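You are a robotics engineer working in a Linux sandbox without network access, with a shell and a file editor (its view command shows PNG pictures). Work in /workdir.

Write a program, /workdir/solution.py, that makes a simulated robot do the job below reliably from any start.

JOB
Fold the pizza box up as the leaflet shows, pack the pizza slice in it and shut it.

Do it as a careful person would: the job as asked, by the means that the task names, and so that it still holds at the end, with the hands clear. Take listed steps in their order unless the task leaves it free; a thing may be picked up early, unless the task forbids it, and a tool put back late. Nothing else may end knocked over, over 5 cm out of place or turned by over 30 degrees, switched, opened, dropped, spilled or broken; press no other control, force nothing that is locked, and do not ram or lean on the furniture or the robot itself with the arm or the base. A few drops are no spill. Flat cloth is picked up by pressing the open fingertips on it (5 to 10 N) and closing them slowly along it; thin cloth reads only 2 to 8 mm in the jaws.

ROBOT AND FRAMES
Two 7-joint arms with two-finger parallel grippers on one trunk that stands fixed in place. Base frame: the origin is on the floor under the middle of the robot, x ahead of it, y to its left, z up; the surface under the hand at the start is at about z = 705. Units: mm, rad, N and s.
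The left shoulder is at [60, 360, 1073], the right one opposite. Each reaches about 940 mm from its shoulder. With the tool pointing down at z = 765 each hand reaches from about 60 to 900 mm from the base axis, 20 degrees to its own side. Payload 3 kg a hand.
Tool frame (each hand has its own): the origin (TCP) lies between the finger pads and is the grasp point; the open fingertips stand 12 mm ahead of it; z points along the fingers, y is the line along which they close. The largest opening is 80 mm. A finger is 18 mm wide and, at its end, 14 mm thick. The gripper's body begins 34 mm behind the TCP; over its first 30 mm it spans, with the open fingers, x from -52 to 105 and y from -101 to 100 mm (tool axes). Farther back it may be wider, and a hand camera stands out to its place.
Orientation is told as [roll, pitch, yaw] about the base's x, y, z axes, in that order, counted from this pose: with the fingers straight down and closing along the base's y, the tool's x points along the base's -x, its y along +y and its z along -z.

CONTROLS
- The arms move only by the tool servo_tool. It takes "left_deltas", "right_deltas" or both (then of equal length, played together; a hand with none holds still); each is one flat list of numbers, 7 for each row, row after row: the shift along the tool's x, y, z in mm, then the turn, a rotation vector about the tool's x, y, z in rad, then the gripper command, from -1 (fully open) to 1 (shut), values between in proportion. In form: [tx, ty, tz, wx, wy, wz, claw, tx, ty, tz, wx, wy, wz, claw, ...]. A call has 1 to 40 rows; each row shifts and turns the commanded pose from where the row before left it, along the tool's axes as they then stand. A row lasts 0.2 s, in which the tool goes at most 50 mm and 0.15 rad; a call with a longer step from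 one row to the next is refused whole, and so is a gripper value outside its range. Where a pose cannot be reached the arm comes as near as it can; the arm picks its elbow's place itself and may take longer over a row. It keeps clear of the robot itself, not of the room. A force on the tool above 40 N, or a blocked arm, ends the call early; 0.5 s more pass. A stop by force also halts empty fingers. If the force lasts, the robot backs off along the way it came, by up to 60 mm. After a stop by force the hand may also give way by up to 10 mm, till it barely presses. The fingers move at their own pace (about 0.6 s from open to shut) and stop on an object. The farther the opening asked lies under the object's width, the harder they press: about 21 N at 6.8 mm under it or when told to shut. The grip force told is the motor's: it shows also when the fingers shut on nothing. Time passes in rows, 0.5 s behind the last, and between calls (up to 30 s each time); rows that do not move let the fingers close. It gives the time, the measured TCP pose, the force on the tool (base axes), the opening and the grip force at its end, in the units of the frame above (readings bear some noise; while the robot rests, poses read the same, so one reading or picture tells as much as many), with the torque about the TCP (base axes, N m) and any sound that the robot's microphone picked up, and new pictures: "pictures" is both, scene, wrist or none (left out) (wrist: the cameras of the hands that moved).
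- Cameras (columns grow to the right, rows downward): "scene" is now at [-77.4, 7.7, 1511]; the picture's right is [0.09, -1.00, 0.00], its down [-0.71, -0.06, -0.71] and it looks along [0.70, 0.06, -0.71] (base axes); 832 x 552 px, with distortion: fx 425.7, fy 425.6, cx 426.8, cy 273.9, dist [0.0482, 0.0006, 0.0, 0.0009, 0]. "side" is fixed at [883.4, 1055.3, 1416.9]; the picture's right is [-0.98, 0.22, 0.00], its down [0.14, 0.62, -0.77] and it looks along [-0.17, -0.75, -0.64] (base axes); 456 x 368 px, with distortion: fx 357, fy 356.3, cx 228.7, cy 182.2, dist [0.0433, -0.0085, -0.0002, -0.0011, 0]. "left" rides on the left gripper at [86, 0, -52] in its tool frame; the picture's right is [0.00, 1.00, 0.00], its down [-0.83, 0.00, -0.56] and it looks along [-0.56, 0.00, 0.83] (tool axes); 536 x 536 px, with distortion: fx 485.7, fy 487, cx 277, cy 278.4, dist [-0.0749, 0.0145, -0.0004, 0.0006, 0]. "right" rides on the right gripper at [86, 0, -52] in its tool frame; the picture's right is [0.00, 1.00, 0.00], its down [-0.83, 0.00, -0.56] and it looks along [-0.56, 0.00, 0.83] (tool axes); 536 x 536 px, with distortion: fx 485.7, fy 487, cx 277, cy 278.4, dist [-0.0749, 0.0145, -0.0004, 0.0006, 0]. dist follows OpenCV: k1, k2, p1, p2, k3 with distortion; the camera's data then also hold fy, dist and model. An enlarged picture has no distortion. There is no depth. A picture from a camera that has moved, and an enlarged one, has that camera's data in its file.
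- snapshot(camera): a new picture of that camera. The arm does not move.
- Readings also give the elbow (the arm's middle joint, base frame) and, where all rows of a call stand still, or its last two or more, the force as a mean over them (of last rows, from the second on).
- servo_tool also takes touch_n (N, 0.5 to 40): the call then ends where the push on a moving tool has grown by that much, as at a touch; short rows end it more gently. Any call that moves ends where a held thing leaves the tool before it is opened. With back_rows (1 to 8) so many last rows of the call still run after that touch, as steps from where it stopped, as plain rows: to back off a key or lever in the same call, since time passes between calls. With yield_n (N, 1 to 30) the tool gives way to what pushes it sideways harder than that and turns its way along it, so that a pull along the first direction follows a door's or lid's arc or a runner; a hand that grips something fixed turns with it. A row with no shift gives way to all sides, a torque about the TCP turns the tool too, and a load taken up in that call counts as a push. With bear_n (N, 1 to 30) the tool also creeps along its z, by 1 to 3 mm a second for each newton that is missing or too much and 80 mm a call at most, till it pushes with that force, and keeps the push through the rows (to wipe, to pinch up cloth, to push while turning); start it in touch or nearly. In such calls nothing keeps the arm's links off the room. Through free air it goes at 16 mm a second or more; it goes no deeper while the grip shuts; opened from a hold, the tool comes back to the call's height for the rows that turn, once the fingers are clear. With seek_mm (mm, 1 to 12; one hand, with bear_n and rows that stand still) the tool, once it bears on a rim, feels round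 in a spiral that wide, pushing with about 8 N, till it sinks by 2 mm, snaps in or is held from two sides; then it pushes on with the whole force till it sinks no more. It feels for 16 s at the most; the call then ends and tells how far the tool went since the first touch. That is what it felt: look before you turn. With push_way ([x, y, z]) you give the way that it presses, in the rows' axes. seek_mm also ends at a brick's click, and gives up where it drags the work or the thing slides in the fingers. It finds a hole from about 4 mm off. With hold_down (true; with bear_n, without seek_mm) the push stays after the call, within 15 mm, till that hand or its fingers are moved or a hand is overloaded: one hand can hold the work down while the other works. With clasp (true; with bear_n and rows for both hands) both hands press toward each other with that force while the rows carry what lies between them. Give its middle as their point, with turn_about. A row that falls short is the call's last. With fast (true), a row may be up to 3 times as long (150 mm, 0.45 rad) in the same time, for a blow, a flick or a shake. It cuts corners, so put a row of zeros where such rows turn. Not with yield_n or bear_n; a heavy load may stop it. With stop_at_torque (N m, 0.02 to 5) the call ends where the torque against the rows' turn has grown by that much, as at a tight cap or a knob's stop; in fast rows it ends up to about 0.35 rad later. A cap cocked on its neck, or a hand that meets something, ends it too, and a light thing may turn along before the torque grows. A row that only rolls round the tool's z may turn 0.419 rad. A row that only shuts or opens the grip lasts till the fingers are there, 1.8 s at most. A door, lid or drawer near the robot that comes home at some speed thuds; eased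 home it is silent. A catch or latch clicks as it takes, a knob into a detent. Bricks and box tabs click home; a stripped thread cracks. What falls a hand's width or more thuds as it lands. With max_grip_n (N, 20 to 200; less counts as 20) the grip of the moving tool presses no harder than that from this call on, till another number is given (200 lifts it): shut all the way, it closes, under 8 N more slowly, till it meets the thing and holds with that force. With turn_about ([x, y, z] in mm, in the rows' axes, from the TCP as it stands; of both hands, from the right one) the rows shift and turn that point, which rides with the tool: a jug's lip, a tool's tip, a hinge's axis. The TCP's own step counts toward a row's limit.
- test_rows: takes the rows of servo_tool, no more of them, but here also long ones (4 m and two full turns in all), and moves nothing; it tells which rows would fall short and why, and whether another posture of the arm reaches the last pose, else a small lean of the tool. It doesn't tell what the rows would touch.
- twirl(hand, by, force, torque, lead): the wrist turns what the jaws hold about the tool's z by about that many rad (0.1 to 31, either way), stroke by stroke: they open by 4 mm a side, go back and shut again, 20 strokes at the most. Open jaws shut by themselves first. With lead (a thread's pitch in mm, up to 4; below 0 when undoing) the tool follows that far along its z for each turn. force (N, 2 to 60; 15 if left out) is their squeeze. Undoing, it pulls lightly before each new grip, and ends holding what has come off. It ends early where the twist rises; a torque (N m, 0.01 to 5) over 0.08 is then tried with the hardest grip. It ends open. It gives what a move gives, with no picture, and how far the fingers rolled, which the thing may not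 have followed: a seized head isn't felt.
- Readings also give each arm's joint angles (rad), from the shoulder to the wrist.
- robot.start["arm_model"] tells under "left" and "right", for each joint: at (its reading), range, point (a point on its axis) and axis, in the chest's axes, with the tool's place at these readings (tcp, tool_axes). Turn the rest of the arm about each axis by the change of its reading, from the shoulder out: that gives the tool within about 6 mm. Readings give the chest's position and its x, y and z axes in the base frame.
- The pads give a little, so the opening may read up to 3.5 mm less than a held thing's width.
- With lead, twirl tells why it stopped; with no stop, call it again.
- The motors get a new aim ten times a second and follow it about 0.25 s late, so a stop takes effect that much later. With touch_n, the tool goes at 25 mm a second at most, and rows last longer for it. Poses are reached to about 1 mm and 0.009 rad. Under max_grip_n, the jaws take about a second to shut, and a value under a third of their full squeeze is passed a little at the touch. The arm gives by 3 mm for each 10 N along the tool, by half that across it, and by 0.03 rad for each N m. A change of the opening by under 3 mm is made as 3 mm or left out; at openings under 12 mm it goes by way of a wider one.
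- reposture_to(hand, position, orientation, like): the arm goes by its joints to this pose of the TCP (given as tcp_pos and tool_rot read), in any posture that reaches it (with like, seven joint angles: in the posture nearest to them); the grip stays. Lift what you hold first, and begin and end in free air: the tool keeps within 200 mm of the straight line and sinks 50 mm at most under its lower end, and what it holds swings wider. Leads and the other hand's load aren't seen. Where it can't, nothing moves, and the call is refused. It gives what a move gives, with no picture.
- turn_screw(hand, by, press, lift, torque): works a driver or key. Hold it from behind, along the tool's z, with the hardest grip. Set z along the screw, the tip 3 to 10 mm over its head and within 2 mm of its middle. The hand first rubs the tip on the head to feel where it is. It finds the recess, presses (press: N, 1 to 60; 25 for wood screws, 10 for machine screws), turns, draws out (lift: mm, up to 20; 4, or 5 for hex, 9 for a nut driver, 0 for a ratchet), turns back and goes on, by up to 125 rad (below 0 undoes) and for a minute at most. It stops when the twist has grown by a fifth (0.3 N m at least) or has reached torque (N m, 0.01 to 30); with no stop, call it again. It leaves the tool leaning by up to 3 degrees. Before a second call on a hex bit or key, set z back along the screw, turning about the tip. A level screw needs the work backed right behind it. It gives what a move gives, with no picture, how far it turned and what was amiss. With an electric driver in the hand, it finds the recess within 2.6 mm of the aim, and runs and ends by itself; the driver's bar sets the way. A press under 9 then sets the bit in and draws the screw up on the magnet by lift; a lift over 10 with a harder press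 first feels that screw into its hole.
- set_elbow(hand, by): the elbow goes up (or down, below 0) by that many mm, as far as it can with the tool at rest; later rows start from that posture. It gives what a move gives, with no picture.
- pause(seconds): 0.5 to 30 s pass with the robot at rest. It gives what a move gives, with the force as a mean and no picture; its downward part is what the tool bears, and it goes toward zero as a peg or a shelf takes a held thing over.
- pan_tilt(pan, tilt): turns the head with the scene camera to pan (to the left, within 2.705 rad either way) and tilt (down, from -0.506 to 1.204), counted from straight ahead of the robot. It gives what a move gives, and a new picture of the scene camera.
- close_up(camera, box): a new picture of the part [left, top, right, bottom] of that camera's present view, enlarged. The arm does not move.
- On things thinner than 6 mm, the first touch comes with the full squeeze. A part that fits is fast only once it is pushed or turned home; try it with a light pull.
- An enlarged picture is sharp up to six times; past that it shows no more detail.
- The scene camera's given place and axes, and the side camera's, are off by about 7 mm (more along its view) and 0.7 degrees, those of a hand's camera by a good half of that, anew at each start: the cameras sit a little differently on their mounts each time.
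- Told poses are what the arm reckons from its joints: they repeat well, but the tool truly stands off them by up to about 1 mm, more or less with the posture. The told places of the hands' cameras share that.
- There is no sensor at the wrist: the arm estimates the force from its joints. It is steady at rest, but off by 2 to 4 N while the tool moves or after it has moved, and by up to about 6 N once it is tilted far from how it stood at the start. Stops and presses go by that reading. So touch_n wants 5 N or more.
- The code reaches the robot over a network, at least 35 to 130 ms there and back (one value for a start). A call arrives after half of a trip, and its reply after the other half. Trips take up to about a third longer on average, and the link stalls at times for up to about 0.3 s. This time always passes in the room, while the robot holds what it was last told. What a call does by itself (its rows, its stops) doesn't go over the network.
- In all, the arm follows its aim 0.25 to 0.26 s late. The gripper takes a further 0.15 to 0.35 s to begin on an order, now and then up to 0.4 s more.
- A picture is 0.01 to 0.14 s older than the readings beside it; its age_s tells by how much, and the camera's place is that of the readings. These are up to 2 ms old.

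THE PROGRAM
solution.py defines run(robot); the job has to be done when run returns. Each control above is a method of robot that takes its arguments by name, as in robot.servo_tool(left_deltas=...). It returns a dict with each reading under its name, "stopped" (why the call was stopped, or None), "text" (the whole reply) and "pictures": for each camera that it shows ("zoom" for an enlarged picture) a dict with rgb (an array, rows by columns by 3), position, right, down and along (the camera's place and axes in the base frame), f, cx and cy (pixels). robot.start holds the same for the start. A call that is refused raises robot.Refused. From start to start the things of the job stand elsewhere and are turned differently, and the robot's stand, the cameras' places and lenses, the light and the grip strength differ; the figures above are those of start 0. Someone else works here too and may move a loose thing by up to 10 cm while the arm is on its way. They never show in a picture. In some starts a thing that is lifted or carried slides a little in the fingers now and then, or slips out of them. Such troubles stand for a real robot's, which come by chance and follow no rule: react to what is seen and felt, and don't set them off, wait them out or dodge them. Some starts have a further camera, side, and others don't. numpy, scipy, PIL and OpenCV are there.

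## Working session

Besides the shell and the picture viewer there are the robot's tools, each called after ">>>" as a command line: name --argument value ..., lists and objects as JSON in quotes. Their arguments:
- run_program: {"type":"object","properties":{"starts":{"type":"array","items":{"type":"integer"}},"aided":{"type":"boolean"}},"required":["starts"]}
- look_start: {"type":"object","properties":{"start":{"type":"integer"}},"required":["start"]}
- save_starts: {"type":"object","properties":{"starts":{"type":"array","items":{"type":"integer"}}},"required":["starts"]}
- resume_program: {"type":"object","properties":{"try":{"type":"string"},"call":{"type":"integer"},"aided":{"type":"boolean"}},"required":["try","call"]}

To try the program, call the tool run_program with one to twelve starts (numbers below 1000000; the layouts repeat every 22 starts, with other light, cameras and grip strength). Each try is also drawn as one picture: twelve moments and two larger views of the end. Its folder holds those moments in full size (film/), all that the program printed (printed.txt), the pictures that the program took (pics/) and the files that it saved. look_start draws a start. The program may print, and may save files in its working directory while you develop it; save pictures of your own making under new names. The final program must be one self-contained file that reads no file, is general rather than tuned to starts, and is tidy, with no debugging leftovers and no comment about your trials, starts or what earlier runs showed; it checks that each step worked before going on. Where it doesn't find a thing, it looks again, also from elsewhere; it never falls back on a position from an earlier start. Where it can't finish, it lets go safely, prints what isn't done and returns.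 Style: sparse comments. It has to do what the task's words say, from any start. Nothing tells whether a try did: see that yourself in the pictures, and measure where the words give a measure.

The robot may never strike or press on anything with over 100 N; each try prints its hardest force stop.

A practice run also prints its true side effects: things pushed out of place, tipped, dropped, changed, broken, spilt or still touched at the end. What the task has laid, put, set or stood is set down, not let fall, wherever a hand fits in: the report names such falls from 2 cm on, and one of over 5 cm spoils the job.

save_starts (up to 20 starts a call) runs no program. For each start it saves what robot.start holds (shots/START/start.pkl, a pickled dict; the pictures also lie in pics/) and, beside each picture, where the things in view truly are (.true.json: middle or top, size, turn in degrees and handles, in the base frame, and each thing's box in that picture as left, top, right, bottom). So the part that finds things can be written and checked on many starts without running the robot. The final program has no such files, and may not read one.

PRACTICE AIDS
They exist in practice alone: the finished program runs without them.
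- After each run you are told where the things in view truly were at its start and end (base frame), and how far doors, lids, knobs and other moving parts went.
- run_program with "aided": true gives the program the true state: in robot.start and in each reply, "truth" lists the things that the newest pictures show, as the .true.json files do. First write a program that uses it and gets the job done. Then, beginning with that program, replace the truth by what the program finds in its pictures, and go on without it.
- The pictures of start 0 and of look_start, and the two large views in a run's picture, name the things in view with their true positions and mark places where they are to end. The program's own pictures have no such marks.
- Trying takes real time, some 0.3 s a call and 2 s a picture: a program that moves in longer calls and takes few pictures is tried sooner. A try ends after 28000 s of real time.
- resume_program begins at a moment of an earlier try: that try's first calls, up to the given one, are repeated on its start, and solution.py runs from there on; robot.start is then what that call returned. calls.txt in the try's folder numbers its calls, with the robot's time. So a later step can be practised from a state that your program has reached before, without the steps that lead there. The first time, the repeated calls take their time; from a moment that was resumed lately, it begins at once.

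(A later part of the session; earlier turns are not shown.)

>>> resume_program --try "069_start210" --call 54 --aided true

```text
start 210: the program ran to its end; ended at 176 s after 36 calls; force stops 0; side effects: slice box inner is still touched; picture: runs/074_start210/film.png
truly, at the start (base frame, mm): pizza box middle [601.0, 223.0, 706.0], turned 26.0 degrees; pizza slice middle [560.0, -74.0, 726.0], turned -89.0 degrees; pizza box inside top [601.0, 225.0, 708.0], turned 26.0 degrees; pizza plate middle [565.0, -74.0, 714.0], turned -89.0 degrees; pizza box left lid wing middle [428.0, 368.0, 706.0], turned to 0.0 degrees (shut 90.0, open 0.0); pizza box left back ear middle [463.0, 268.0, 706.0], turned to 0.0 degrees (shut 90.0, open 0.0); pizza box left front ear middle [549.0, 87.0, 706.0], turned to -0.0 degrees (shut 90.0, open 0.0); pizza box lid middle [514.0, 406.0, 706.0], turned to 0.0 degrees (shut 90.0, open 0.0); pizza box back wall middle [557.0, 317.0, 706.0], turned to -0.0 degrees (shut 90.0, open 0.0); pizza box left side middle [506.0, 177.0, 706.0], turned to -0.0 degrees (shut 90.0, open 0.0); pizza box lid flap middle [474.0, 490.0, 706.0], turned to 0.0 degrees (shut 90.0, open 0.0); pizza box right lid wing middle [598.0, 449.0, 706.0], turned to 0.0 degrees (shut 90.0, open 0.0); pizza box inner wall middle [675.0, 71.0, 706.0], turned to -0.0 degrees (shut 90.0, open 0.0); pizza box right back ear middle [654.0, 359.0, 706.0], turned to 0.0 degrees (shut 90.0, open 0.0); pizza box wall top middle [660.0, 100.0, 706.0], turned to -0.0 degrees (shut 90.0, open 0.0); pizza box front wall middle [646.0, 130.0, 706.0], turned to -0.0 degrees (shut 90.0, open 0.0)
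truly, at the end (base frame, mm): pizza box middle [530.0, 244.0, 707.0], turned -12.0 degrees; pizza slice middle [560.0, -74.0, 726.0], turned -89.0 degrees; pizza box inside top [530.0, 245.0, 708.0], turned -12.0 degrees; pizza box inner wall middle [493.0, 78.0, 706.0], turned to 0.2 degrees (shut 90.0, open 0.0); pizza box wall top middle [500.0, 110.0, 706.0], turned to -0.1 degrees (shut 90.0, open 0.0); pizza box front wall middle [508.0, 142.0, 707.0], turned to -0.0 degrees (shut 90.0, open 0.0); pizza box left front ear middle [427.0, 164.0, 736.0], turned to -11.3 degrees (shut 90.0, open 0.0); pizza box right front ear middle [612.0, 123.0, 707.0], turned to 1.0 degrees (shut 90.0, open 0.0); pizza plate middle [565.0, -74.0, 714.0], turned -89.0 degrees; pizza box left side middle [454.0, 260.0, 736.0], turned to 87.1 degrees (shut 90.0, open 0.0); pizza box right side middle [634.0, 221.0, 707.0], turned to 0.0 degrees (shut 90.0, open 0.0); pump tray middle [686.0, 70.0, 558.0], turned 0.0 degrees; pizza box back wall middle [552.0, 345.0, 707.0], turned to -0.0 degrees (shut 90.0, open 0.0); pizza box lid middle [574.0, 441.0, 707.0], turned to -0.0 degrees (shut 90.0, open 0.0); pizza box left back ear middle [470.0, 359.0, 736.0], turned to -11.4 degrees (shut 90.0, open 0.0); pizza box lid flap middle [594.0, 533.0, 707.0], turned to 0.0 degrees (shut 90.0, open 0.0)
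truly, parts that move: pizza box left lid wing turns from 90 (shut) to 0 (open) degrees: 0 at the start, 0 to 0.1 on the way, 0.1 at the end; pizza box left back ear turns from 90 (shut) to 0 (open) degrees: 0 at the start, -26.9 to 0 on the way, -11.4 at the end; pizza box left front ear turns from 90 (shut) to 0 (open) degrees: -0 at the start, -26.6 to 0.8 on the way, -11.3 at the end; pizza box lid turns from 90 (shut) to 0 (open) degrees: 0 at the start, 0 to 0 on the way, -0 at the end; pizza box back wall turns from 90 (shut) to 0 (open) degrees: -0 at the start, -0 to -0 on the way, -0 at the end; pizza box left side turns from 90 (shut) to 0 (open) degrees: -0 at the start, -0 to 147.7 on the way, 87.1 at the end; pizza box lid flap turns from 90 (shut) to 0 (open) degrees: 0 at the start, 0 to 0 on the way, 0 at the end; pizza box right lid wing turns from 90 (shut) to 0 (open) degrees: 0 at the start, 0 to 0 on the way, 0 at the end
[2] near=34/35 (-1.5,1.4,0.1 q1.0)  (-1.1,1.4,-0.1 q1.0) The box is folded, packed and shut.
```

```bash
cd /workdir; d=$(ls runs | tail -1); echo $d; dev/tr $d 2 3 | grep "pry\|SEE"; (cat src/dbg.py; echo "OPT.update(fix=False,trace=(9,),last=10)") > src/t.py; src/mk t
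```

```text
074_start210
4 112.2 pry<stand_up l tip -156.0,-35.1,-1.7 F 0.1,-1.0,1.5 g 0.0 27.5N 
5 113.4 pry<stand_up l tip -153.7,-35.1,-2.4 F -0.4,-1.0,1.6 g 0.0 27.3N 
6 114.2 pry<stand_up l tip -151.9,-34.9,-1.7 F -0.5,-1.0,1.3 g 0.0 27.4N 
7 115.0 pry<stand_up l tip -150.7,-35.6,-2.3 F -0.2,-0.2,1.6 g 0.0 27.9N 
8 115.9 pry<stand_up l tip -150.6,-35.6,-2.2 F -5.5,-0.5,1.8 g 0.0 28.1N 
9 116.7 pry<stand_up l tip -150.5,-35.5,-2.2 F -8.4,0.7,2.6 g 0.0 27.6N 
10 117.5 pry<stand_up l tip -150.5,-35.5,-2.2 F -11.7,-0.6,2.7 g 0.0 27.3N 
11 120.0 pry<stand_up l tip -152.8,-35.2,3.0 F -1.6,-0.7,0.3 g 0.0 27.6N 
12 121.0 pry<stand_up l tip -150.9,-35.4,2.6 F -1.3,-0.6,-0.1 g 0.0 28.1N 
13 121.8 pry<stand_up l tip -148.8,-35.1,2.8 F -0.3,-0.5,0.0 g 0.0 27.4N 
14 122.9 pry<stand_up l tip -148.0,-34.7,3.0 F -0.3,-0.7,-0.3 g 0.0 28.2N 
15 123.9 pry<stand_up l tip -146.6,-34.9,2.3 F -1.9,-0.8,-0.3 g 0.0 27.6N 
16 124.7 pry<stand_up l tip -145.8,-34.8,2.2 F -4.2,1.8,0.1 g 0.0 28.0N 
17 125.6 pry<stand_up l tip -144.7,-34.0,2.2 F -6.1,2.0,0.0 g 0.0 27.6N 
18 126.4 pry<stand_up l tip -144.2,-33.9,2.2 F -8.0,3.0,0.9 g 0.0 27.4N 
19 127.2 pry<stand_up l tip -143.3,-33.7,2.3 F -9.4,4.5,1.7 g 0.0 27.0N 
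20 128.0 pry<stand_up l tip -141.7,-33.4,2.0 F -11.4,6.3,2.0 g 0.0 27.3N 
21 135.5 pry<stand_up l tip -98.5,-33.0,58.4 F -7.2,3.2,10.6 g 0.0 27.6N near=74 
22 138.1 pry<stand_up l tip -165.0,-34.6,32.7 F 1.4,-0.6,0.6 g 0.0 27.1N near=35 
  SEE near=34/35 (-1.5,1.4,0.1 q1.0)
  SEE  (-1.1,1.4,-0.1 q1.0)
```

>>> run_program --starts '[8,10,13,56,168,212,213,214,216,218,219,230]' --aided true

```text
start 8: the program ran to its end; ended at 489 s after 215 calls; force stops 0; side effects: slice box lid is still touched; picture: runs/075_start8/film.png
truly, at the start (base frame, mm): pizza box middle [630.0, 131.0, 706.0], turned 10.0 degrees; pizza slice middle [586.0, -232.0, 726.0], turned -85.0 degrees; pizza box inside top [630.0, 133.0, 708.0], turned 10.0 degrees; pizza box left back ear middle [508.0, 212.0, 706.0], turned to 0.0 degrees (shut 90.0, open 0.0); pizza box left lid wing middle [502.0, 318.0, 706.0], turned to 0.0 degrees (shut 90.0, open 0.0); pizza plate middle [590.0, -232.0, 714.0], turned -85.0 degrees; pizza box left side middle [525.0, 113.0, 706.0], turned to -0.0 degrees (shut 90.0, open 0.0); pizza box back wall middle [612.0, 234.0, 706.0], turned to -0.0 degrees (shut 90.0, open 0.0); pizza box lid middle [595.0, 331.0, 706.0], turned to 0.0 degrees (shut 90.0, open 0.0); pizza box lid flap middle [579.0, 423.0, 706.0], turned to 0.0 degrees (shut 90.0, open 0.0); pizza box left front ear middle [543.0, 15.0, 706.0], turned to -0.0 degrees (shut 90.0, open 0.0); pizza box right lid wing middle [688.0, 350.0, 706.0], turned to 0.0 degrees (shut 90.0, open 0.0); pizza box right back ear middle [717.0, 248.0, 706.0], turned to 0.0 degrees (shut 90.0, open 0.0); pizza box inner wall middle [659.0, -35.0, 706.0], turned to -0.0 degrees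 (shut 90.0, open 0.0); pizza box front wall middle [648.0, 29.0, 706.0], turned to -0.0 degrees (shut 90.0, open 0.0); pizza box wall top middle [654.0, -3.0, 706.0], turned to -0.0 degrees (shut 90.0, open 0.0)
truly, at the end (base frame, mm): pizza box middle [556.0, 72.0, 707.0], turned 5.0 degrees; pizza slice middle [586.0, -232.0, 726.0], turned -85.0 degrees; pizza box inside top [556.0, 73.0, 708.0], turned 5.0 degrees; pizza box back wall middle [547.0, 175.0, 707.0], turned to -0.1 degrees (shut 90.0, open 0.0); pizza box lid middle [538.0, 273.0, 706.0], turned to 0.1 degrees (shut 90.0, open 0.0); pizza box right back ear middle [597.0, 148.0, 736.0], turned to 86.9 degrees (shut 90.0, open 0.0); pizza box left back ear middle [503.0, 139.0, 736.0], turned to 87.5 degrees (shut 90.0, open 0.0); pizza box right lid wing middle [632.0, 285.0, 707.0], turned to 0.1 degrees (shut 90.0, open 0.0); pizza box left lid wing middle [444.0, 268.0, 707.0], turned to 0.1 degrees (shut 90.0, open 0.0); pizza box lid flap middle [530.0, 366.0, 707.0], turned to 0.0 degrees (shut 90.0, open 0.0); pizza box right side middle [633.0, 78.0, 736.0], turned to 90.0 degrees (shut 90.0, open 0.0); pizza box left side middle [480.0, 65.0, 736.0], turned to 90.0 degrees (shut 90.0, open 0.0); pizza box inner wall middle [562.0, 5.0, 736.0], turned to 89.1 degrees (shut 90.0, open 0.0); pizza box front wall middle [563.0, -3.0, 736.0], turned to 89.5 degrees (shut 90.0, open 0.0); pizza box wall top middle [563.0, 1.0, 766.0], turned to 90.2 degrees (shut 90.0, open 0.0); pizza box right front ear middle [610.0, 5.0, 736.0], turned to 89.6 degrees (shut 90.0, open 0.0)
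truly, parts that move: pizza box left back ear turns from 90 (shut) to 0 (open) degrees: 0 at the start, -27.8 to 148.1 on the way, 87.5 at the end; pizza box left lid wing turns from 90 (shut) to 0 (open) degrees: 0 at the start, 0 to 0.1 on the way, 0.1 at the end; pizza box left side turns from 90 (shut) to 0 (open) degrees: -0 at the start, -0 to 148 on the way, 90 at the end; pizza box back wall turns from 90 (shut) to 0 (open) degrees: -0 at the start, -2.4 to 1 on the way, -0.1 at the end; pizza box lid turns from 90 (shut) to 0 (open) degrees: 0 at the start, 0 to 1.7 on the way, 0.1 at the end; pizza box lid flap turns from 90 (shut) to 0 (open) degrees: 0 at the start, 0 to 0 on the way, 0 at the end; pizza box left front ear turns from 90 (shut) to 0 (open) degrees: -0 at the start, -27.6 to 144.9 on the way, 89.6 at the end; pizza box right lid wing turns from 90 (shut) to 0 (open) degrees: 0 at the start, 0 to 0.1 on the way, 0.1 at the end
[0] edge 372 plate [ 582. -235.] [590.0, -232.0, 714.0] [1] cal -0.2,0.4,-0.4 at [524. 178.  -0.] W(-0.6,0.9,-0.4) [2] near=34/32 (-0.5,1.5,-0.1 q0.9)  (-0.6,1.1,-0.3 q0.9) [3] far=34/35 (-0.7,1.7,-0.9 q0.9)  (-1.4,2.4,-0.3 q0.9) [4] [5] [6] [7] [8]  (-2.3,-2.0,-0.1 q1.0) top=34/32 (-1.6,-2.0,-0.2 q1.0)  (-1.9,-1.4,-0.3 q0.9) [9] [10]  (-0.7,0.2,-0.2 q0.9) W(-0.4,0.8,-0.2)  (-0.2,0.7,-0.4 q0.9)  (-1.3,3.1,-0.3 q1.0) W(-1.8,2.0,-0.4) The box is folded, packed and shut.

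start 10: the program ran to its end; ended at 504 s after 210 calls; force stops 0; side effects: slice box lid is still touched; picture: runs/075_start10/film.png
truly, at the start (base frame, mm): pizza box middle [609.0, 229.0, 706.0], turned 5.0 degrees; pizza slice middle [569.0, -84.0, 726.0], turned -86.0 degrees; pizza box inside top [609.0, 230.0, 708.0], turned 5.0 degrees; pizza plate middle [573.0, -84.0, 714.0], turned -86.0 degrees; pizza box left back ear middle [494.0, 318.0, 706.0], turned to 0.0 degrees (shut 90.0, open 0.0); pizza box left lid wing middle [496.0, 424.0, 706.0], turned to 0.0 degrees (shut 90.0, open 0.0); pizza box back wall middle [599.0, 332.0, 706.0], turned to -0.0 degrees (shut 90.0, open 0.0); pizza box left side middle [503.0, 219.0, 706.0], turned to -0.0 degrees (shut 90.0, open 0.0); pizza box lid middle [590.0, 430.0, 706.0], turned to 0.0 degrees (shut 90.0, open 0.0); pizza box inner wall middle [625.0, 60.0, 706.0], turned to -0.0 degrees (shut 90.0, open 0.0); pizza box wall top middle [622.0, 92.0, 706.0], turned to -0.0 degrees (shut 90.0, open 0.0); pizza box lid flap middle [581.0, 523.0, 706.0], turned to 0.0 degrees (shut 90.0, open 0.0); pizza box right back ear middle [705.0, 338.0, 706.0], turned to 0.0 degrees (shut 90.0, open 0.0); coffee mill middle [740.0, -370.0, 788.0], turned -90.0 degrees; pizza box left front ear middle [513.0, 119.0, 706.0], turned to -0.0 degrees (shut 90.0, open 0.0); pizza box right lid wing middle [683.0, 442.0, 706.0], turned to 0.0 degrees (shut 90.0, open 0.0)
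truly, at the end (base frame, mm): pizza box middle [562.0, 132.0, 707.0], turned 5.0 degrees; pizza slice middle [569.0, -84.0, 726.0], turned -86.0 degrees; pizza box inside top [561.0, 134.0, 708.0], turned 5.0 degrees; pizza box back wall middle [553.0, 236.0, 706.0], turned to -0.1 degrees (shut 90.0, open 0.0); pizza box lid middle [544.0, 334.0, 706.0], turned to 0.1 degrees (shut 90.0, open 0.0); pizza box right back ear middle [603.0, 208.0, 736.0], turned to 87.3 degrees (shut 90.0, open 0.0); pizza box left back ear middle [508.0, 200.0, 736.0], turned to 87.4 degrees (shut 90.0, open 0.0); pizza box right lid wing middle [638.0, 345.0, 707.0], turned to 0.1 degrees (shut 90.0, open 0.0); pizza box left lid wing middle [450.0, 329.0, 707.0], turned to 0.1 degrees (shut 90.0, open 0.0); pizza box lid flap middle [537.0, 427.0, 707.0], turned to 0.0 degrees (shut 90.0, open 0.0); pizza box left side middle [485.0, 126.0, 736.0], turned to 89.2 degrees (shut 90.0, open 0.0); pizza box inner wall middle [567.0, 65.0, 736.0], turned to 89.9 degrees (shut 90.0, open 0.0); pizza box front wall middle [568.0, 58.0, 736.0], turned to 89.5 degrees (shut 90.0, open 0.0); pizza box wall top middle [568.0, 61.0, 766.0], turned to 89.5 degrees (shut 90.0, open 0.0); pizza box left front ear middle [520.0, 58.0, 736.0], turned to 89.6 degrees (shut 90.0, open 0.0); pizza plate middle [573.0, -84.0, 714.0], turned -86.0 degrees
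truly, parts that move: pizza box left back ear turns from 90 (shut) to 0 (open) degrees: 0 at the start, -27.8 to 147.8 on the way, 87.4 at the end; pizza box left lid wing turns from 90 (shut) to 0 (open) degrees: 0 at the start, 0 to 0.1 on the way, 0.1 at the end; pizza box back wall turns from 90 (shut) to 0 (open) degrees: -0 at the start, -1.2 to 0.9 on the way, -0.1 at the end; pizza box left side turns from 90 (shut) to 0 (open) degrees: -0 at the start, -0 to 148.3 on the way, 89.2 at the end; pizza box lid turns from 90 (shut) to 0 (open) degrees: 0 at the start, 0 to 0.9 on the way, 0.1 at the end; pizza box inner wall turns from 90 (shut) to 0 (open) degrees: -0 at the start, -2.6 to 99.9 on the way, 89.9 at the end; pizza box wall top turns from 90 (shut) to 0 (open) degrees: -0 at the start, -0.2 to 124.1 on the way, 89.5 at the end; pizza box lid flap turns from 90 (shut) to 0 (open) degrees: 0 at the start, 0 to 0 on the way, 0 at the end
[0] edge 380 plate [572. -86.] [573.0, -84.0, 714.0] [1] cal 0.2,1.1,-0.1 at [525. 235.  -9.] W(-0.3,0.7,-0.2) [2] near=34/32 (-1.0,1.0,-0.0 q1.0)  (-0.4,0.7,-0.2 q1.0) [3] far=34/35 (0.1,0.9,-0.1 q1.0)  (-0.1,0.6,-0.3 q0.9) [4] [5] [6] [7] [8]  (-0.5,1.0,0.2 q1.0) top=34/32 (-0.9,-0.3,0.0 q1.0)  (-0.7,-0.1,-0.3 q0.9) [9] [10]  (-0.3,0.4,-0.2 q1.0) W(-0.0,0.5,-0.2)  (0.6,1.0,0.0 q1.0)  (0.0,2.2,-0.0 q1.0) W(-0.0,2.0,-0.1) The box is folded, packed and shut.

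start 13: the program ran to its end; ended at 515 s after 207 calls; force stops 0; side effects: slice box lid is still touched; picture: runs/075_start13/film.png
truly, at the start (base frame, mm): pizza box middle [589.0, 66.0, 706.0], turned 26.0 degrees; pizza slice middle [584.0, -278.0, 726.0], turned -76.0 degrees; pizza box inside top [588.0, 67.0, 708.0], turned 26.0 degrees; pizza plate middle [588.0, -276.0, 714.0], turned -76.0 degrees; pizza box right back ear middle [640.0, 202.0, 706.0], turned to 0.0 degrees (shut 90.0, open 0.0); pizza box right side middle [684.0, 113.0, 706.0], turned to -0.0 degrees (shut 90.0, open 0.0); pizza box back wall middle [543.0, 159.0, 706.0], turned to -0.0 degrees (shut 90.0, open 0.0); pizza box right lid wing middle [583.0, 292.0, 706.0], turned to 0.0 degrees (shut 90.0, open 0.0); pizza box right front ear middle [728.0, 23.0, 706.0], turned to -0.0 degrees (shut 90.0, open 0.0); pizza box left front ear middle [538.0, -71.0, 706.0], turned to -0.0 degrees (shut 90.0, open 0.0); pizza box lid middle [500.0, 247.0, 706.0], turned to 0.0 degrees (shut 90.0, open 0.0); pizza box front wall middle [635.0, -27.0, 706.0], turned to -0.0 degrees (shut 90.0, open 0.0); pizza box left back ear middle [450.0, 109.0, 706.0], turned to 0.0 degrees (shut 90.0, open 0.0); pizza box left side middle [494.0, 19.0, 706.0], turned to -0.0 degrees (shut 90.0, open 0.0); pizza box wall top middle [649.0, -57.0, 706.0], turned to -0.0 degrees (shut 90.0, open 0.0); pizza box inner wall middle [663.0, -86.0, 706.0], turned to -0.0 degrees (shut 90.0, open 0.0)
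truly, at the end (base frame, mm): pizza box middle [562.0, 78.0, 707.0], turned 5.0 degrees; pizza slice middle [584.0, -278.0, 726.0], turned -76.0 degrees; pizza box inside top [561.0, 80.0, 708.0], turned 5.0 degrees; pizza box back wall middle [552.0, 182.0, 706.0], turned to -0.1 degrees (shut 90.0, open 0.0); pizza box lid middle [544.0, 280.0, 706.0], turned to 0.1 degrees (shut 90.0, open 0.0); pizza box left back ear middle [508.0, 146.0, 736.0], turned to 87.6 degrees (shut 90.0, open 0.0); pizza box left lid wing middle [449.0, 275.0, 707.0], turned to 0.1 degrees (shut 90.0, open 0.0); pizza box right lid wing middle [637.0, 291.0, 707.0], turned to 0.1 degrees (shut 90.0, open 0.0); pizza box lid flap middle [535.0, 373.0, 707.0], turned to 0.0 degrees (shut 90.0, open 0.0); pizza box left side middle [485.0, 71.0, 736.0], turned to 89.2 degrees (shut 90.0, open 0.0); pizza box right side middle [638.0, 85.0, 736.0], turned to 89.2 degrees (shut 90.0, open 0.0); pizza box inner wall middle [567.0, 11.0, 737.0], turned to 93.4 degrees (shut 90.0, open 0.0); pizza box front wall middle [568.0, 4.0, 736.0], turned to 89.5 degrees (shut 90.0, open 0.0); pizza box wall top middle [568.0, 7.0, 766.0], turned to 85.9 degrees (shut 90.0, open 0.0); pizza box left front ear middle [520.0, 3.0, 736.0], turned to 89.6 degrees (shut 90.0, open 0.0); pizza box leaflet middle [951.0, 343.0, 838.0], turned -89.0 degrees
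truly, parts that move: pizza box right back ear turns from 90 (shut) to 0 (open) degrees: 0 at the start, -27.8 to 146.8 on the way, 86.8 at the end; pizza box right side turns from 90 (shut) to 0 (open) degrees: -0 at the start, -0 to 148.1 on the way, 89.2 at the end; pizza box back wall turns from 90 (shut) to 0 (open) degrees: -0 at the start, -2.6 to 0.5 on the way, -0.1 at the end; pizza box right lid wing turns from 90 (shut) to 0 (open) degrees: 0 at the start, 0 to 0.1 on the way, 0.1 at the end; pizza box right front ear turns from 90 (shut) to 0 (open) degrees: -0 at the start, -27.8 to 144.9 on the way, 89.6 at the end; pizza box left front ear turns from 90 (shut) to 0 (open) degrees: -0 at the start, -28.5 to 144.9 on the way, 89.6 at the end; pizza box lid turns from 90 (shut) to 0 (open) degrees: 0 at the start, 0 to 1.9 on the way, 0.1 at the end; pizza box front wall turns from 90 (shut) to 0 (open) degrees: -0 at the start, -1.5 to 90.5 on the way, 89.5 at the end
[0] edge 381 plate [ 587. -285.] [588.0, -276.0, 714.0] [1] cal -0.0,1.0,0.1 at [533. 179.  -0.] W(-0.6,0.7,0.0) [2] near=34/34 (-0.5,1.2,0.2 q1.0)  (-0.8,1.2,-0.0 q1.0) [3] far=34/36 (0.2,0.9,-0.4 q0.9)  (-0.9,0.9,0.0 q0.9) [4] [5] [6] [7] [8]  (-1.2,-0.9,0.3 q1.0) top=34/36 (-1.4,-0.6,0.0 q1.0)  (-1.2,-1.0,-0.2 q0.9) [9] [10]  (-0.2,0.9,0.0 q1.0) W(-0.1,0.9,0.0)  (-0.2,1.1,0.0 q1.0)  (-0.4,3.0,0.0 q1.0) W(-0.2,2.6,0.1) The box is folded, packed and shut.

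start 56: the program ran to its end; ended at 530 s after 224 calls; force stops 0; side effects: slice box lid is still touched; picture: runs/075_start56/film.png
truly, at the start (base frame, mm): pizza box middle [601.0, 223.0, 706.0], turned 26.0 degrees; pizza slice middle [560.0, -74.0, 726.0], turned -89.0 degrees; pizza box inside top [601.0, 225.0, 708.0], turned 26.0 degrees; pizza plate middle [565.0, -74.0, 714.0], turned -89.0 degrees; pizza box back wall middle [557.0, 317.0, 706.0], turned to -0.0 degrees (shut 90.0, open 0.0); pizza box right back ear middle [654.0, 359.0, 706.0], turned to 0.0 degrees (shut 90.0, open 0.0); pizza box right lid wing middle [598.0, 449.0, 706.0], turned to 0.0 degrees (shut 90.0, open 0.0); pizza box lid middle [514.0, 406.0, 706.0], turned to 0.0 degrees (shut 90.0, open 0.0); pizza box right side middle [697.0, 269.0, 706.0], turned to -0.0 degrees (shut 90.0, open 0.0); pizza box left lid wing middle [428.0, 368.0, 706.0], turned to 0.0 degrees (shut 90.0, open 0.0); pizza box lid flap middle [474.0, 490.0, 706.0], turned to 0.0 degrees (shut 90.0, open 0.0); pizza box left back ear middle [463.0, 268.0, 706.0], turned to 0.0 degrees (shut 90.0, open 0.0); coffee mill middle [740.0, -370.0, 788.0], turned -90.0 degrees; coffee mill drawer middle [718.0, -370.0, 737.0], slid to 0.0 (shut 0.0, open 75.0); pizza box left side middle [506.0, 177.0, 706.0], turned to -0.0 degrees (shut 90.0, open 0.0); pizza box inner wall middle [675.0, 71.0, 706.0], turned to -0.0 degrees (shut 90.0, open 0.0)
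truly, at the end (base frame, mm): pizza box middle [560.0, 142.0, 707.0], turned 5.0 degrees; pizza box inside top [560.0, 144.0, 708.0], turned 5.0 degrees; pizza box back wall middle [551.0, 245.0, 706.0], turned to -0.0 degrees (shut 90.0, open 0.0); pizza box lid middle [542.0, 343.0, 706.0], turned to 0.0 degrees (shut 90.0, open 0.0); pizza box right back ear middle [601.0, 218.0, 736.0], turned to 86.9 degrees (shut 90.0, open 0.0); pizza box left back ear middle [506.0, 209.0, 736.0], turned to 87.3 degrees (shut 90.0, open 0.0); pizza box right lid wing middle [635.0, 355.0, 707.0], turned to 0.1 degrees (shut 90.0, open 0.0); pizza box left lid wing middle [448.0, 338.0, 707.0], turned to 0.1 degrees (shut 90.0, open 0.0); pizza box lid flap middle [533.0, 437.0, 707.0], turned to 0.0 degrees (shut 90.0, open 0.0); pizza box left side middle [484.0, 135.0, 736.0], turned to 89.4 degrees (shut 90.0, open 0.0); pizza box inner wall middle [566.0, 75.0, 736.0], turned to 89.1 degrees (shut 90.0, open 0.0); pizza box wall top middle [566.0, 71.0, 766.0], turned to 90.2 degrees (shut 90.0, open 0.0); pizza box left front ear middle [519.0, 67.0, 736.0], turned to 89.6 degrees (shut 90.0, open 0.0); puzzle board middle [686.0, 305.0, 394.0], turned 0.0 degrees; pizza plate middle [565.0, -74.0, 714.0], turned -89.0 degrees; upright tray middle [686.0, 90.0, 392.0], turned 0.0 degrees
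truly, parts that move: pizza box back wall turns from 90 (shut) to 0 (open) degrees: -0 at the start, -3.5 to 0.9 on the way, -0 at the end; pizza box right back ear turns from 90 (shut) to 0 (open) degrees: 0 at the start, -27.8 to 147.1 on the way, 86.9 at the end; pizza box right lid wing turns from 90 (shut) to 0 (open) degrees: 0 at the start, 0 to 0.1 on the way, 0.1 at the end; pizza box lid turns from 90 (shut) to 0 (open) degrees: 0 at the start, 0 to 2.5 on the way, 0 at the end; pizza box right side turns from 90 (shut) to 0 (open) degrees: -0 at the start, -0 to 148.4 on the way, 89.4 at the end; pizza box left lid wing turns from 90 (shut) to 0 (open) degrees: 0 at the start, 0 to 0.1 on the way, 0.1 at the end; pizza box lid flap turns from 90 (shut) to 0 (open) degrees: 0 at the start, 0 to 0 on the way, 0 at the end; pizza box left back ear turns from 90 (shut) to 0 (open) degrees: 0 at the start, -27.8 to 147.7 on the way, 87.3 at the end
[0] edge 388 plate [569. -73.] [565.0, -74.0, 714.0] [1] cal 0.1,0.6,0.2 at [527. 243.  -8.] W(-0.0,0.8,0.1) [2] near=34/35 (-0.4,1.0,0.4 q1.0)  (-0.6,0.7,0.1 q1.0) [3] far=34/34 (0.3,0.8,-0.1 q0.9)  (-0.1,0.8,0.0 q0.9) [4] [5] [6] [7] [8]  (-0.6,0.1,0.5 q1.0) top=34/32 (-1.0,-0.9,0.4 q1.0)  (-0.8,-0.7,0.3 q0.9) [9] [10]  (0.3,0.4,0.1 q1.0) W(0.4,0.6,0.2)  (0.4,0.3,0.2 q1.0)  (1.0,2.8,0.3 q1.0) W(1.0,2.0,0.2) The box is folded, packed and shut.

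start 168: the program ran to its end; ended at 517 s after 216 calls; force stops 0; side effects: slice box lid is still touched; picture: runs/075_start168/film.png
truly, at the start (base frame, mm): pizza box middle [577.0, 104.0, 706.0], turned 28.0 degrees; pizza slice middle [599.0, -220.0, 726.0], turned -93.0 degrees; pizza box inside top [577.0, 105.0, 708.0], turned 28.0 degrees; pizza box back wall middle [529.0, 196.0, 706.0], turned to -0.0 degrees (shut 90.0, open 0.0); pizza box right back ear middle [625.0, 242.0, 706.0], turned to 0.0 degrees (shut 90.0, open 0.0); pizza box lid middle [484.0, 283.0, 706.0], turned to 0.0 degrees (shut 90.0, open 0.0); pizza box left back ear middle [437.0, 143.0, 706.0], turned to 0.0 degrees (shut 90.0, open 0.0); pizza box right lid wing middle [565.0, 330.0, 706.0], turned to 0.0 degrees (shut 90.0, open 0.0); pizza box right side middle [672.0, 153.0, 706.0], turned to -0.0 degrees (shut 90.0, open 0.0); pizza box left lid wing middle [399.0, 242.0, 706.0], turned to 0.0 degrees (shut 90.0, open 0.0); pizza plate middle [604.0, -220.0, 714.0], turned -93.0 degrees; pizza box left side middle [483.0, 55.0, 706.0], turned to -0.0 degrees (shut 90.0, open 0.0); pizza box lid flap middle [440.0, 366.0, 706.0], turned to -0.0 degrees (shut 90.0, open 0.0); pizza box front wall middle [626.0, 12.0, 706.0], turned to -0.0 degrees (shut 90.0, open 0.0); pizza box right front ear middle [718.0, 64.0, 706.0], turned to -0.0 degrees (shut 90.0, open 0.0); pizza box left front ear middle [530.0, -34.0, 706.0], turned to -0.0 degrees (shut 90.0, open 0.0)
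truly, at the end (base frame, mm): pizza box middle [565.0, 82.0, 707.0], turned 5.0 degrees; pizza slice middle [599.0, -220.0, 726.0], turned -93.0 degrees; pizza box inside top [565.0, 83.0, 708.0], turned 5.0 degrees; pizza box back wall middle [556.0, 185.0, 706.0], turned to -0.0 degrees (shut 90.0, open 0.0); pizza box lid middle [547.0, 283.0, 706.0], turned to 0.0 degrees (shut 90.0, open 0.0); pizza box left back ear middle [512.0, 149.0, 736.0], turned to 87.3 degrees (shut 90.0, open 0.0); pizza box right back ear middle [606.0, 158.0, 736.0], turned to 86.7 degrees (shut 90.0, open 0.0); pizza box left lid wing middle [453.0, 278.0, 707.0], turned to 0.1 degrees (shut 90.0, open 0.0); pizza box right lid wing middle [641.0, 295.0, 707.0], turned to 0.1 degrees (shut 90.0, open 0.0); pizza box lid flap middle [538.0, 376.0, 707.0], turned to 0.0 degrees (shut 90.0, open 0.0); pizza box left side middle [489.0, 75.0, 736.0], turned to 89.2 degrees (shut 90.0, open 0.0); pizza box right side middle [642.0, 89.0, 736.0], turned to 89.2 degrees (shut 90.0, open 0.0); pizza box inner wall middle [572.0, 15.0, 737.0], turned to 93.4 degrees (shut 90.0, open 0.0); pizza box front wall middle [572.0, 8.0, 736.0], turned to 89.5 degrees (shut 90.0, open 0.0); pizza box wall top middle [572.0, 11.0, 766.0], turned to 85.9 degrees (shut 90.0, open 0.0); pizza box left front ear middle [525.0, 7.0, 736.0], turned to 89.6 degrees (shut 90.0, open 0.0)
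truly, parts that move: pizza box back wall turns from 90 (shut) to 0 (open) degrees: -0 at the start, -1.5 to 0.8 on the way, -0 at the end; pizza box right back ear turns from 90 (shut) to 0 (open) degrees: 0 at the start, -27.8 to 146.8 on the way, 86.7 at the end; pizza box lid turns from 90 (shut) to 0 (open) degrees: 0 at the start, 0 to 1.1 on the way, 0 at the end; pizza box left back ear turns from 90 (shut) to 0 (open) degrees: 0 at the start, -27.8 to 147.9 on the way, 87.3 at the end; pizza box right lid wing turns from 90 (shut) to 0 (open) degrees: 0 at the start, 0 to 0.1 on the way, 0.1 at the end; pizza box right side turns from 90 (shut) to 0 (open) degrees: -0 at the start, -0 to 148 on the way, 89.2 at the end; pizza box left lid wing turns from 90 (shut) to 0 (open) degrees: 0 at the start, 0 to 0.1 on the way, 0.1 at the end; pizza box left side turns from 90 (shut) to 0 (open) degrees: -0 at the start, -0 to 148.3 on the way, 89.2 at the end
[0] edge 382 plate [ 606. -220.] [604.0, -220.0, 714.0] [1] cal 0.5,0.5,-0.0 at [519. 183.   1.] W(0.0,0.7,-0.2) [2] near=34/33 (-0.5,0.9,-0.0 q1.0)  (-0.2,1.0,-0.3 q1.0) [3] far=34/35 (0.2,1.3,-0.6 q0.9)  (-0.2,1.0,-0.3 q0.9) [4] [5] [6] [7] [8]  (-0.7,0.8,-0.1 q1.0) top=34/35 (-1.3,0.0,-0.2 q1.0)  (-1.2,0.8,-0.4 q0.9) [9] [10]  (0.1,0.8,-0.0 q1.0) W(0.4,1.1,-0.0)  (0.1,-0.0,-0.1 q1.0)  (-0.2,2.2,-0.1 q1.0) W(0.1,1.7,-0.1) The box is folded, packed and shut.

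start 212: the program ran to its end; ended at 496 s after 212 calls; force stops 0; side effects: slice box lid is still touched; picture: runs/075_start212/film.png
truly, at the start (base frame, mm): pizza box middle [577.0, 104.0, 706.0], turned 28.0 degrees; pizza slice middle [599.0, -220.0, 726.0], turned -93.0 degrees; pizza box inside top [577.0, 105.0, 708.0], turned 28.0 degrees; pizza box lid middle [484.0, 283.0, 706.0], turned to 0.0 degrees (shut 90.0, open 0.0); pizza box right lid wing middle [565.0, 330.0, 706.0], turned to 0.0 degrees (shut 90.0, open 0.0); pizza box back wall middle [529.0, 196.0, 706.0], turned to -0.0 degrees (shut 90.0, open 0.0); pizza box right back ear middle [625.0, 242.0, 706.0], turned to 0.0 degrees (shut 90.0, open 0.0); pizza plate middle [604.0, -220.0, 714.0], turned -93.0 degrees; pizza box lid flap middle [440.0, 366.0, 706.0], turned to -0.0 degrees (shut 90.0, open 0.0); pizza box left lid wing middle [399.0, 242.0, 706.0], turned to 0.0 degrees (shut 90.0, open 0.0); pizza box left back ear middle [437.0, 143.0, 706.0], turned to 0.0 degrees (shut 90.0, open 0.0); pizza box right side middle [672.0, 153.0, 706.0], turned to -0.0 degrees (shut 90.0, open 0.0); pizza box left side middle [483.0, 55.0, 706.0], turned to -0.0 degrees (shut 90.0, open 0.0); pizza box left front ear middle [530.0, -34.0, 706.0], turned to -0.0 degrees (shut 90.0, open 0.0); pizza box inner wall middle [656.0, -46.0, 706.0], turned to -0.0 degrees (shut 90.0, open 0.0); pizza box wall top middle [641.0, -17.0, 706.0], turned to -0.0 degrees (shut 90.0, open 0.0)
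truly, at the end (base frame, mm): pizza box middle [563.0, 76.0, 707.0], turned 5.0 degrees; pizza slice middle [599.0, -220.0, 726.0], turned -93.0 degrees; pizza box inside top [562.0, 78.0, 708.0], turned 5.0 degrees; pizza box back wall middle [554.0, 180.0, 707.0], turned to -0.1 degrees (shut 90.0, open 0.0); pizza box lid middle [546.0, 278.0, 706.0], turned to 0.1 degrees (shut 90.0, open 0.0); pizza box left back ear middle [510.0, 144.0, 736.0], turned to 87.8 degrees (shut 90.0, open 0.0); pizza box left lid wing middle [452.0, 274.0, 707.0], turned to 0.1 degrees (shut 90.0, open 0.0); pizza box right lid wing middle [640.0, 289.0, 707.0], turned to 0.1 degrees (shut 90.0, open 0.0); pizza box lid flap middle [538.0, 371.0, 707.0], turned to 0.0 degrees (shut 90.0, open 0.0); pizza box left side middle [486.0, 70.0, 736.0], turned to 90.0 degrees (shut 90.0, open 0.0); pizza box right side middle [639.0, 83.0, 736.0], turned to 90.0 degrees (shut 90.0, open 0.0); pizza box inner wall middle [568.0, 9.0, 736.0], turned to 88.9 degrees (shut 90.0, open 0.0); pizza box front wall middle [569.0, 2.0, 736.0], turned to 89.5 degrees (shut 90.0, open 0.0); pizza box wall top middle [568.0, 6.0, 766.0], turned to 90.4 degrees (shut 90.0, open 0.0); pizza box leaflet middle [947.0, 409.0, 838.0], turned -83.0 degrees; weight plate middle [569.0, 158.0, 288.0], turned 0.0 degrees
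truly, parts that move: pizza box lid turns from 90 (shut) to 0 (open) degrees: 0 at the start, 0 to 1.1 on the way, 0.1 at the end; pizza box right lid wing turns from 90 (shut) to 0 (open) degrees: 0 at the start, 0 to 0.1 on the way, 0.1 at the end; pizza box back wall turns from 90 (shut) to 0 (open) degrees: -0 at the start, -1.5 to 0.8 on the way, -0.1 at the end; pizza box right back ear turns from 90 (shut) to 0 (open) degrees: 0 at the start, -27.9 to 148 on the way, 87.5 at the end; pizza box lid flap turns from 90 (shut) to 0 (open) degrees: -0 at the start, -0 to -0 on the way, 0 at the end; pizza box left lid wing turns from 90 (shut) to 0 (open) degrees: 0 at the start, 0 to 0.1 on the way, 0.1 at the end; pizza box left back ear turns from 90 (shut) to 0 (open) degrees: 0 at the start, -27.6 to 148.6 on the way, 87.8 at the end; pizza box right side turns from 90 (shut) to 0 (open) degrees: -0 at the start, -0 to 148.5 on the way, 90 at the end
[0] edge 374 plate [ 596. -221.] [604.0, -220.0, 714.0] [1] cal -0.4,-0.8,0.1 at [517. 184.   1.] W(-1.4,-0.9,-0.1) [2] near=34/34 (-1.5,-0.7,0.3 q1.0)  (-3.4,1.5,-0.3 q0.9) [3] far=34/35 (-1.9,1.2,-0.5 q0.9)  (-1.2,0.3,0.1 q0.9) [4] [5] [6] [7] [8]  (-3.1,-0.8,0.3 q1.0) top=34/32 (-3.6,-1.4,0.1 q1.0)  (-2.6,-0.9,-0.1 q0.9) [9] [10]  (-2.1,0.7,0.1 q1.0) W(-1.9,0.5,0.1)  (-1.1,0.2,0.0 q1.0)  (-1.7,2.9,0.2 q1.0) W(-1.4,1.9,0.0) The box is folded, packed and shut.

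start 213: the program ran to its end; ended at 529 s after 220 calls; force stops 0; side effects: slice box lid is still touched; picture: runs/075_start213/film.png
truly, at the start (base frame, mm): pizza box middle [619.0, 116.0, 706.0], turned -6.0 degrees; pizza slice middle [610.0, -229.0, 726.0], turned -107.0 degrees; pizza box inside top [619.0, 118.0, 708.0], turned -6.0 degrees; pizza plate middle [614.0, -231.0, 714.0], turned -107.0 degrees; pizza box left back ear middle [524.0, 227.0, 706.0], turned to 0.0 degrees (shut 90.0, open 0.0); pizza box left side middle [513.0, 128.0, 706.0], turned to -0.0 degrees (shut 90.0, open 0.0); pizza box inner wall middle [600.0, -52.0, 706.0], turned to -0.0 degrees (shut 90.0, open 0.0); pizza box left lid wing middle [547.0, 331.0, 706.0], turned to 0.0 degrees (shut 90.0, open 0.0); pizza box back wall middle [630.0, 219.0, 706.0], turned to -0.0 degrees (shut 90.0, open 0.0); pizza box wall top middle [604.0, -20.0, 706.0], turned to -0.0 degrees (shut 90.0, open 0.0); pizza box lid middle [640.0, 317.0, 706.0], turned to 0.0 degrees (shut 90.0, open 0.0); pizza box left front ear middle [502.0, 28.0, 706.0], turned to -0.0 degrees (shut 90.0, open 0.0); pizza box front wall middle [607.0, 13.0, 706.0], turned to -0.0 degrees (shut 90.0, open 0.0); pizza box right back ear middle [735.0, 204.0, 706.0], turned to 0.0 degrees (shut 90.0, open 0.0); pizza box lid flap middle [651.0, 410.0, 706.0], turned to 0.0 degrees (shut 90.0, open 0.0); pizza box right side middle [724.0, 105.0, 706.0], turned to -0.0 degrees (shut 90.0, open 0.0)
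truly, at the end (base frame, mm): pizza box middle [565.0, 82.0, 707.0], turned 5.0 degrees; pizza slice middle [610.0, -229.0, 726.0], turned -107.0 degrees; pizza box inside top [565.0, 83.0, 708.0], turned 5.0 degrees; pizza box back wall middle [556.0, 185.0, 706.0], turned to -0.0 degrees (shut 90.0, open 0.0); pizza box lid middle [547.0, 283.0, 706.0], turned to 0.0 degrees (shut 90.0, open 0.0); pizza box left back ear middle [512.0, 149.0, 736.0], turned to 87.4 degrees (shut 90.0, open 0.0); pizza box right back ear middle [606.0, 158.0, 736.0], turned to 87.1 degrees (shut 90.0, open 0.0); pizza box left lid wing middle [453.0, 278.0, 707.0], turned to 0.1 degrees (shut 90.0, open 0.0); pizza box right lid wing middle [641.0, 295.0, 707.0], turned to 0.1 degrees (shut 90.0, open 0.0); pizza box lid flap middle [539.0, 376.0, 707.0], turned to 0.0 degrees (shut 90.0, open 0.0); pizza box left side middle [489.0, 75.0, 736.0], turned to 89.2 degrees (shut 90.0, open 0.0); pizza box right side middle [642.0, 89.0, 736.0], turned to 89.2 degrees (shut 90.0, open 0.0); pizza box inner wall middle [572.0, 15.0, 737.0], turned to 93.1 degrees (shut 90.0, open 0.0); pizza box front wall middle [572.0, 8.0, 736.0], turned to 89.5 degrees (shut 90.0, open 0.0); pizza box wall top middle [572.0, 11.0, 766.0], turned to 86.2 degrees (shut 90.0, open 0.0); pizza box left front ear middle [525.0, 7.0, 736.0], turned to 89.6 degrees (shut 90.0, open 0.0)
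truly, parts that move: pizza box left back ear turns from 90 (shut) to 0 (open) degrees: 0 at the start, -28 to 147.8 on the way, 87.4 at the end; pizza box left side turns from 90 (shut) to 0 (open) degrees: -0 at the start, -0 to 148.5 on the way, 89.2 at the end; pizza box inner wall turns from 90 (shut) to 0 (open) degrees: -0 at the start, -0 to 131.6 on the way, 93.1 at the end; pizza box left lid wing turns from 90 (shut) to 0 (open) degrees: 0 at the start, 0 to 0.1 on the way, 0.1 at the end; pizza box back wall turns from 90 (shut) to 0 (open) degrees: -0 at the start, -2.7 to 0.9 on the way, -0 at the end; pizza box wall top turns from 90 (shut) to 0 (open) degrees: -0 at the start, -0.2 to 88.7 on the way, 86.2 at the end; pizza box lid turns from 90 (shut) to 0 (open) degrees: 0 at the start, 0 to 2 on the way, 0 at the end; pizza box left front ear turns from 90 (shut) to 0 (open) degrees: -0 at the start, -27.8 to 145.9 on the way, 89.6 at the end
[0] edge 381 plate [ 618. -234.] [614.0, -231.0, 714.0] [1] cal 0.8,1.1,0.4 at [524. 182.  -0.] W(-0.3,1.1,0.2) [2] near=34/34 (-0.7,1.6,0.4 q1.0)  (-0.4,1.3,0.1 q1.0) [3] far=34/36 (-0.2,0.6,0.3 q1.0)  (-0.4,0.9,0.2 q0.9) [4] [5] [6] [7] [8]  (-0.5,-1.5,0.6 q1.0) top=34/35 (-1.0,-1.2,0.3 q1.0)  (-1.0,-1.4,0.2 q0.9) [9] [10]  (0.1,1.0,0.5 q1.0) W(0.3,1.0,0.5)  (-0.0,1.2,0.4 q1.0)  (1.1,2.8,0.4 q1.0) W(1.3,2.5,0.5) The box is folded, packed and shut.

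start 214: the program ran to its end; ended at 505 s after 209 calls; force stops 0; side effects: slice box lid is still touched; picture: runs/075_start214/film.png
truly, at the start (base frame, mm): pizza box middle [679.0, 191.0, 706.0], turned -6.0 degrees; pizza slice middle [651.0, -137.0, 726.0], turned -85.0 degrees; pizza box inside top [679.0, 193.0, 708.0], turned -6.0 degrees; pizza plate middle [656.0, -136.0, 714.0], turned -85.0 degrees; pizza box left lid wing middle [607.0, 406.0, 706.0], turned to 0.0 degrees (shut 90.0, open 0.0); pizza box left back ear middle [584.0, 302.0, 706.0], turned to 0.0 degrees (shut 90.0, open 0.0); pizza box inner wall middle [660.0, 23.0, 706.0], turned to -0.0 degrees (shut 90.0, open 0.0); pizza box lid middle [701.0, 392.0, 706.0], turned to 0.0 degrees (shut 90.0, open 0.0); pizza box wall top middle [664.0, 55.0, 706.0], turned to -0.0 degrees (shut 90.0, open 0.0); pizza box back wall middle [690.0, 294.0, 706.0], turned to -0.0 degrees (shut 90.0, open 0.0); pizza box left side middle [573.0, 202.0, 706.0], turned to -0.0 degrees (shut 90.0, open 0.0); pizza box lid flap middle [711.0, 485.0, 706.0], turned to 0.0 degrees (shut 90.0, open 0.0); pizza box front wall middle [667.0, 88.0, 706.0], turned to -0.0 degrees (shut 90.0, open 0.0); coffee mill middle [790.0, -420.0, 788.0], turned -90.0 degrees; coffee mill drawer middle [768.0, -420.0, 737.0], slid to 0.0 (shut 0.0, open 75.0); pizza box left front ear middle [563.0, 103.0, 706.0], turned to -0.0 degrees (shut 90.0, open 0.0)
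truly, at the end (base frame, mm): pizza box middle [580.0, 92.0, 707.0], turned 5.0 degrees; pizza slice middle [651.0, -137.0, 726.0], turned -85.0 degrees; pizza box inside top [580.0, 93.0, 708.0], turned 5.0 degrees; pizza box back wall middle [572.0, 195.0, 706.0], turned to -0.0 degrees (shut 90.0, open 0.0); pizza box lid middle [563.0, 293.0, 706.0], turned to 0.0 degrees (shut 90.0, open 0.0); pizza box right back ear middle [622.0, 168.0, 736.0], turned to 86.6 degrees (shut 90.0, open 0.0); pizza box left back ear middle [528.0, 159.0, 736.0], turned to 87.4 degrees (shut 90.0, open 0.0); pizza box right lid wing middle [657.0, 305.0, 707.0], turned to 0.1 degrees (shut 90.0, open 0.0); pizza box left lid wing middle [469.0, 289.0, 707.0], turned to 0.1 degrees (shut 90.0, open 0.0); pizza box lid flap middle [555.0, 386.0, 707.0], turned to 0.0 degrees (shut 90.0, open 0.0); pizza box left side middle [504.0, 85.0, 736.0], turned to 90.2 degrees (shut 90.0, open 0.0); pizza box inner wall middle [586.0, 25.0, 736.0], turned to 88.6 degrees (shut 90.0, open 0.0); pizza box wall top middle [587.0, 21.0, 765.0], turned to 90.7 degrees (shut 90.0, open 0.0); puzzle board middle [736.0, 255.0, 394.0], turned 0.0 degrees; pizza plate middle [656.0, -136.0, 714.0], turned -85.0 degrees; upright tray middle [736.0, 40.0, 392.0], turned 0.0 degrees
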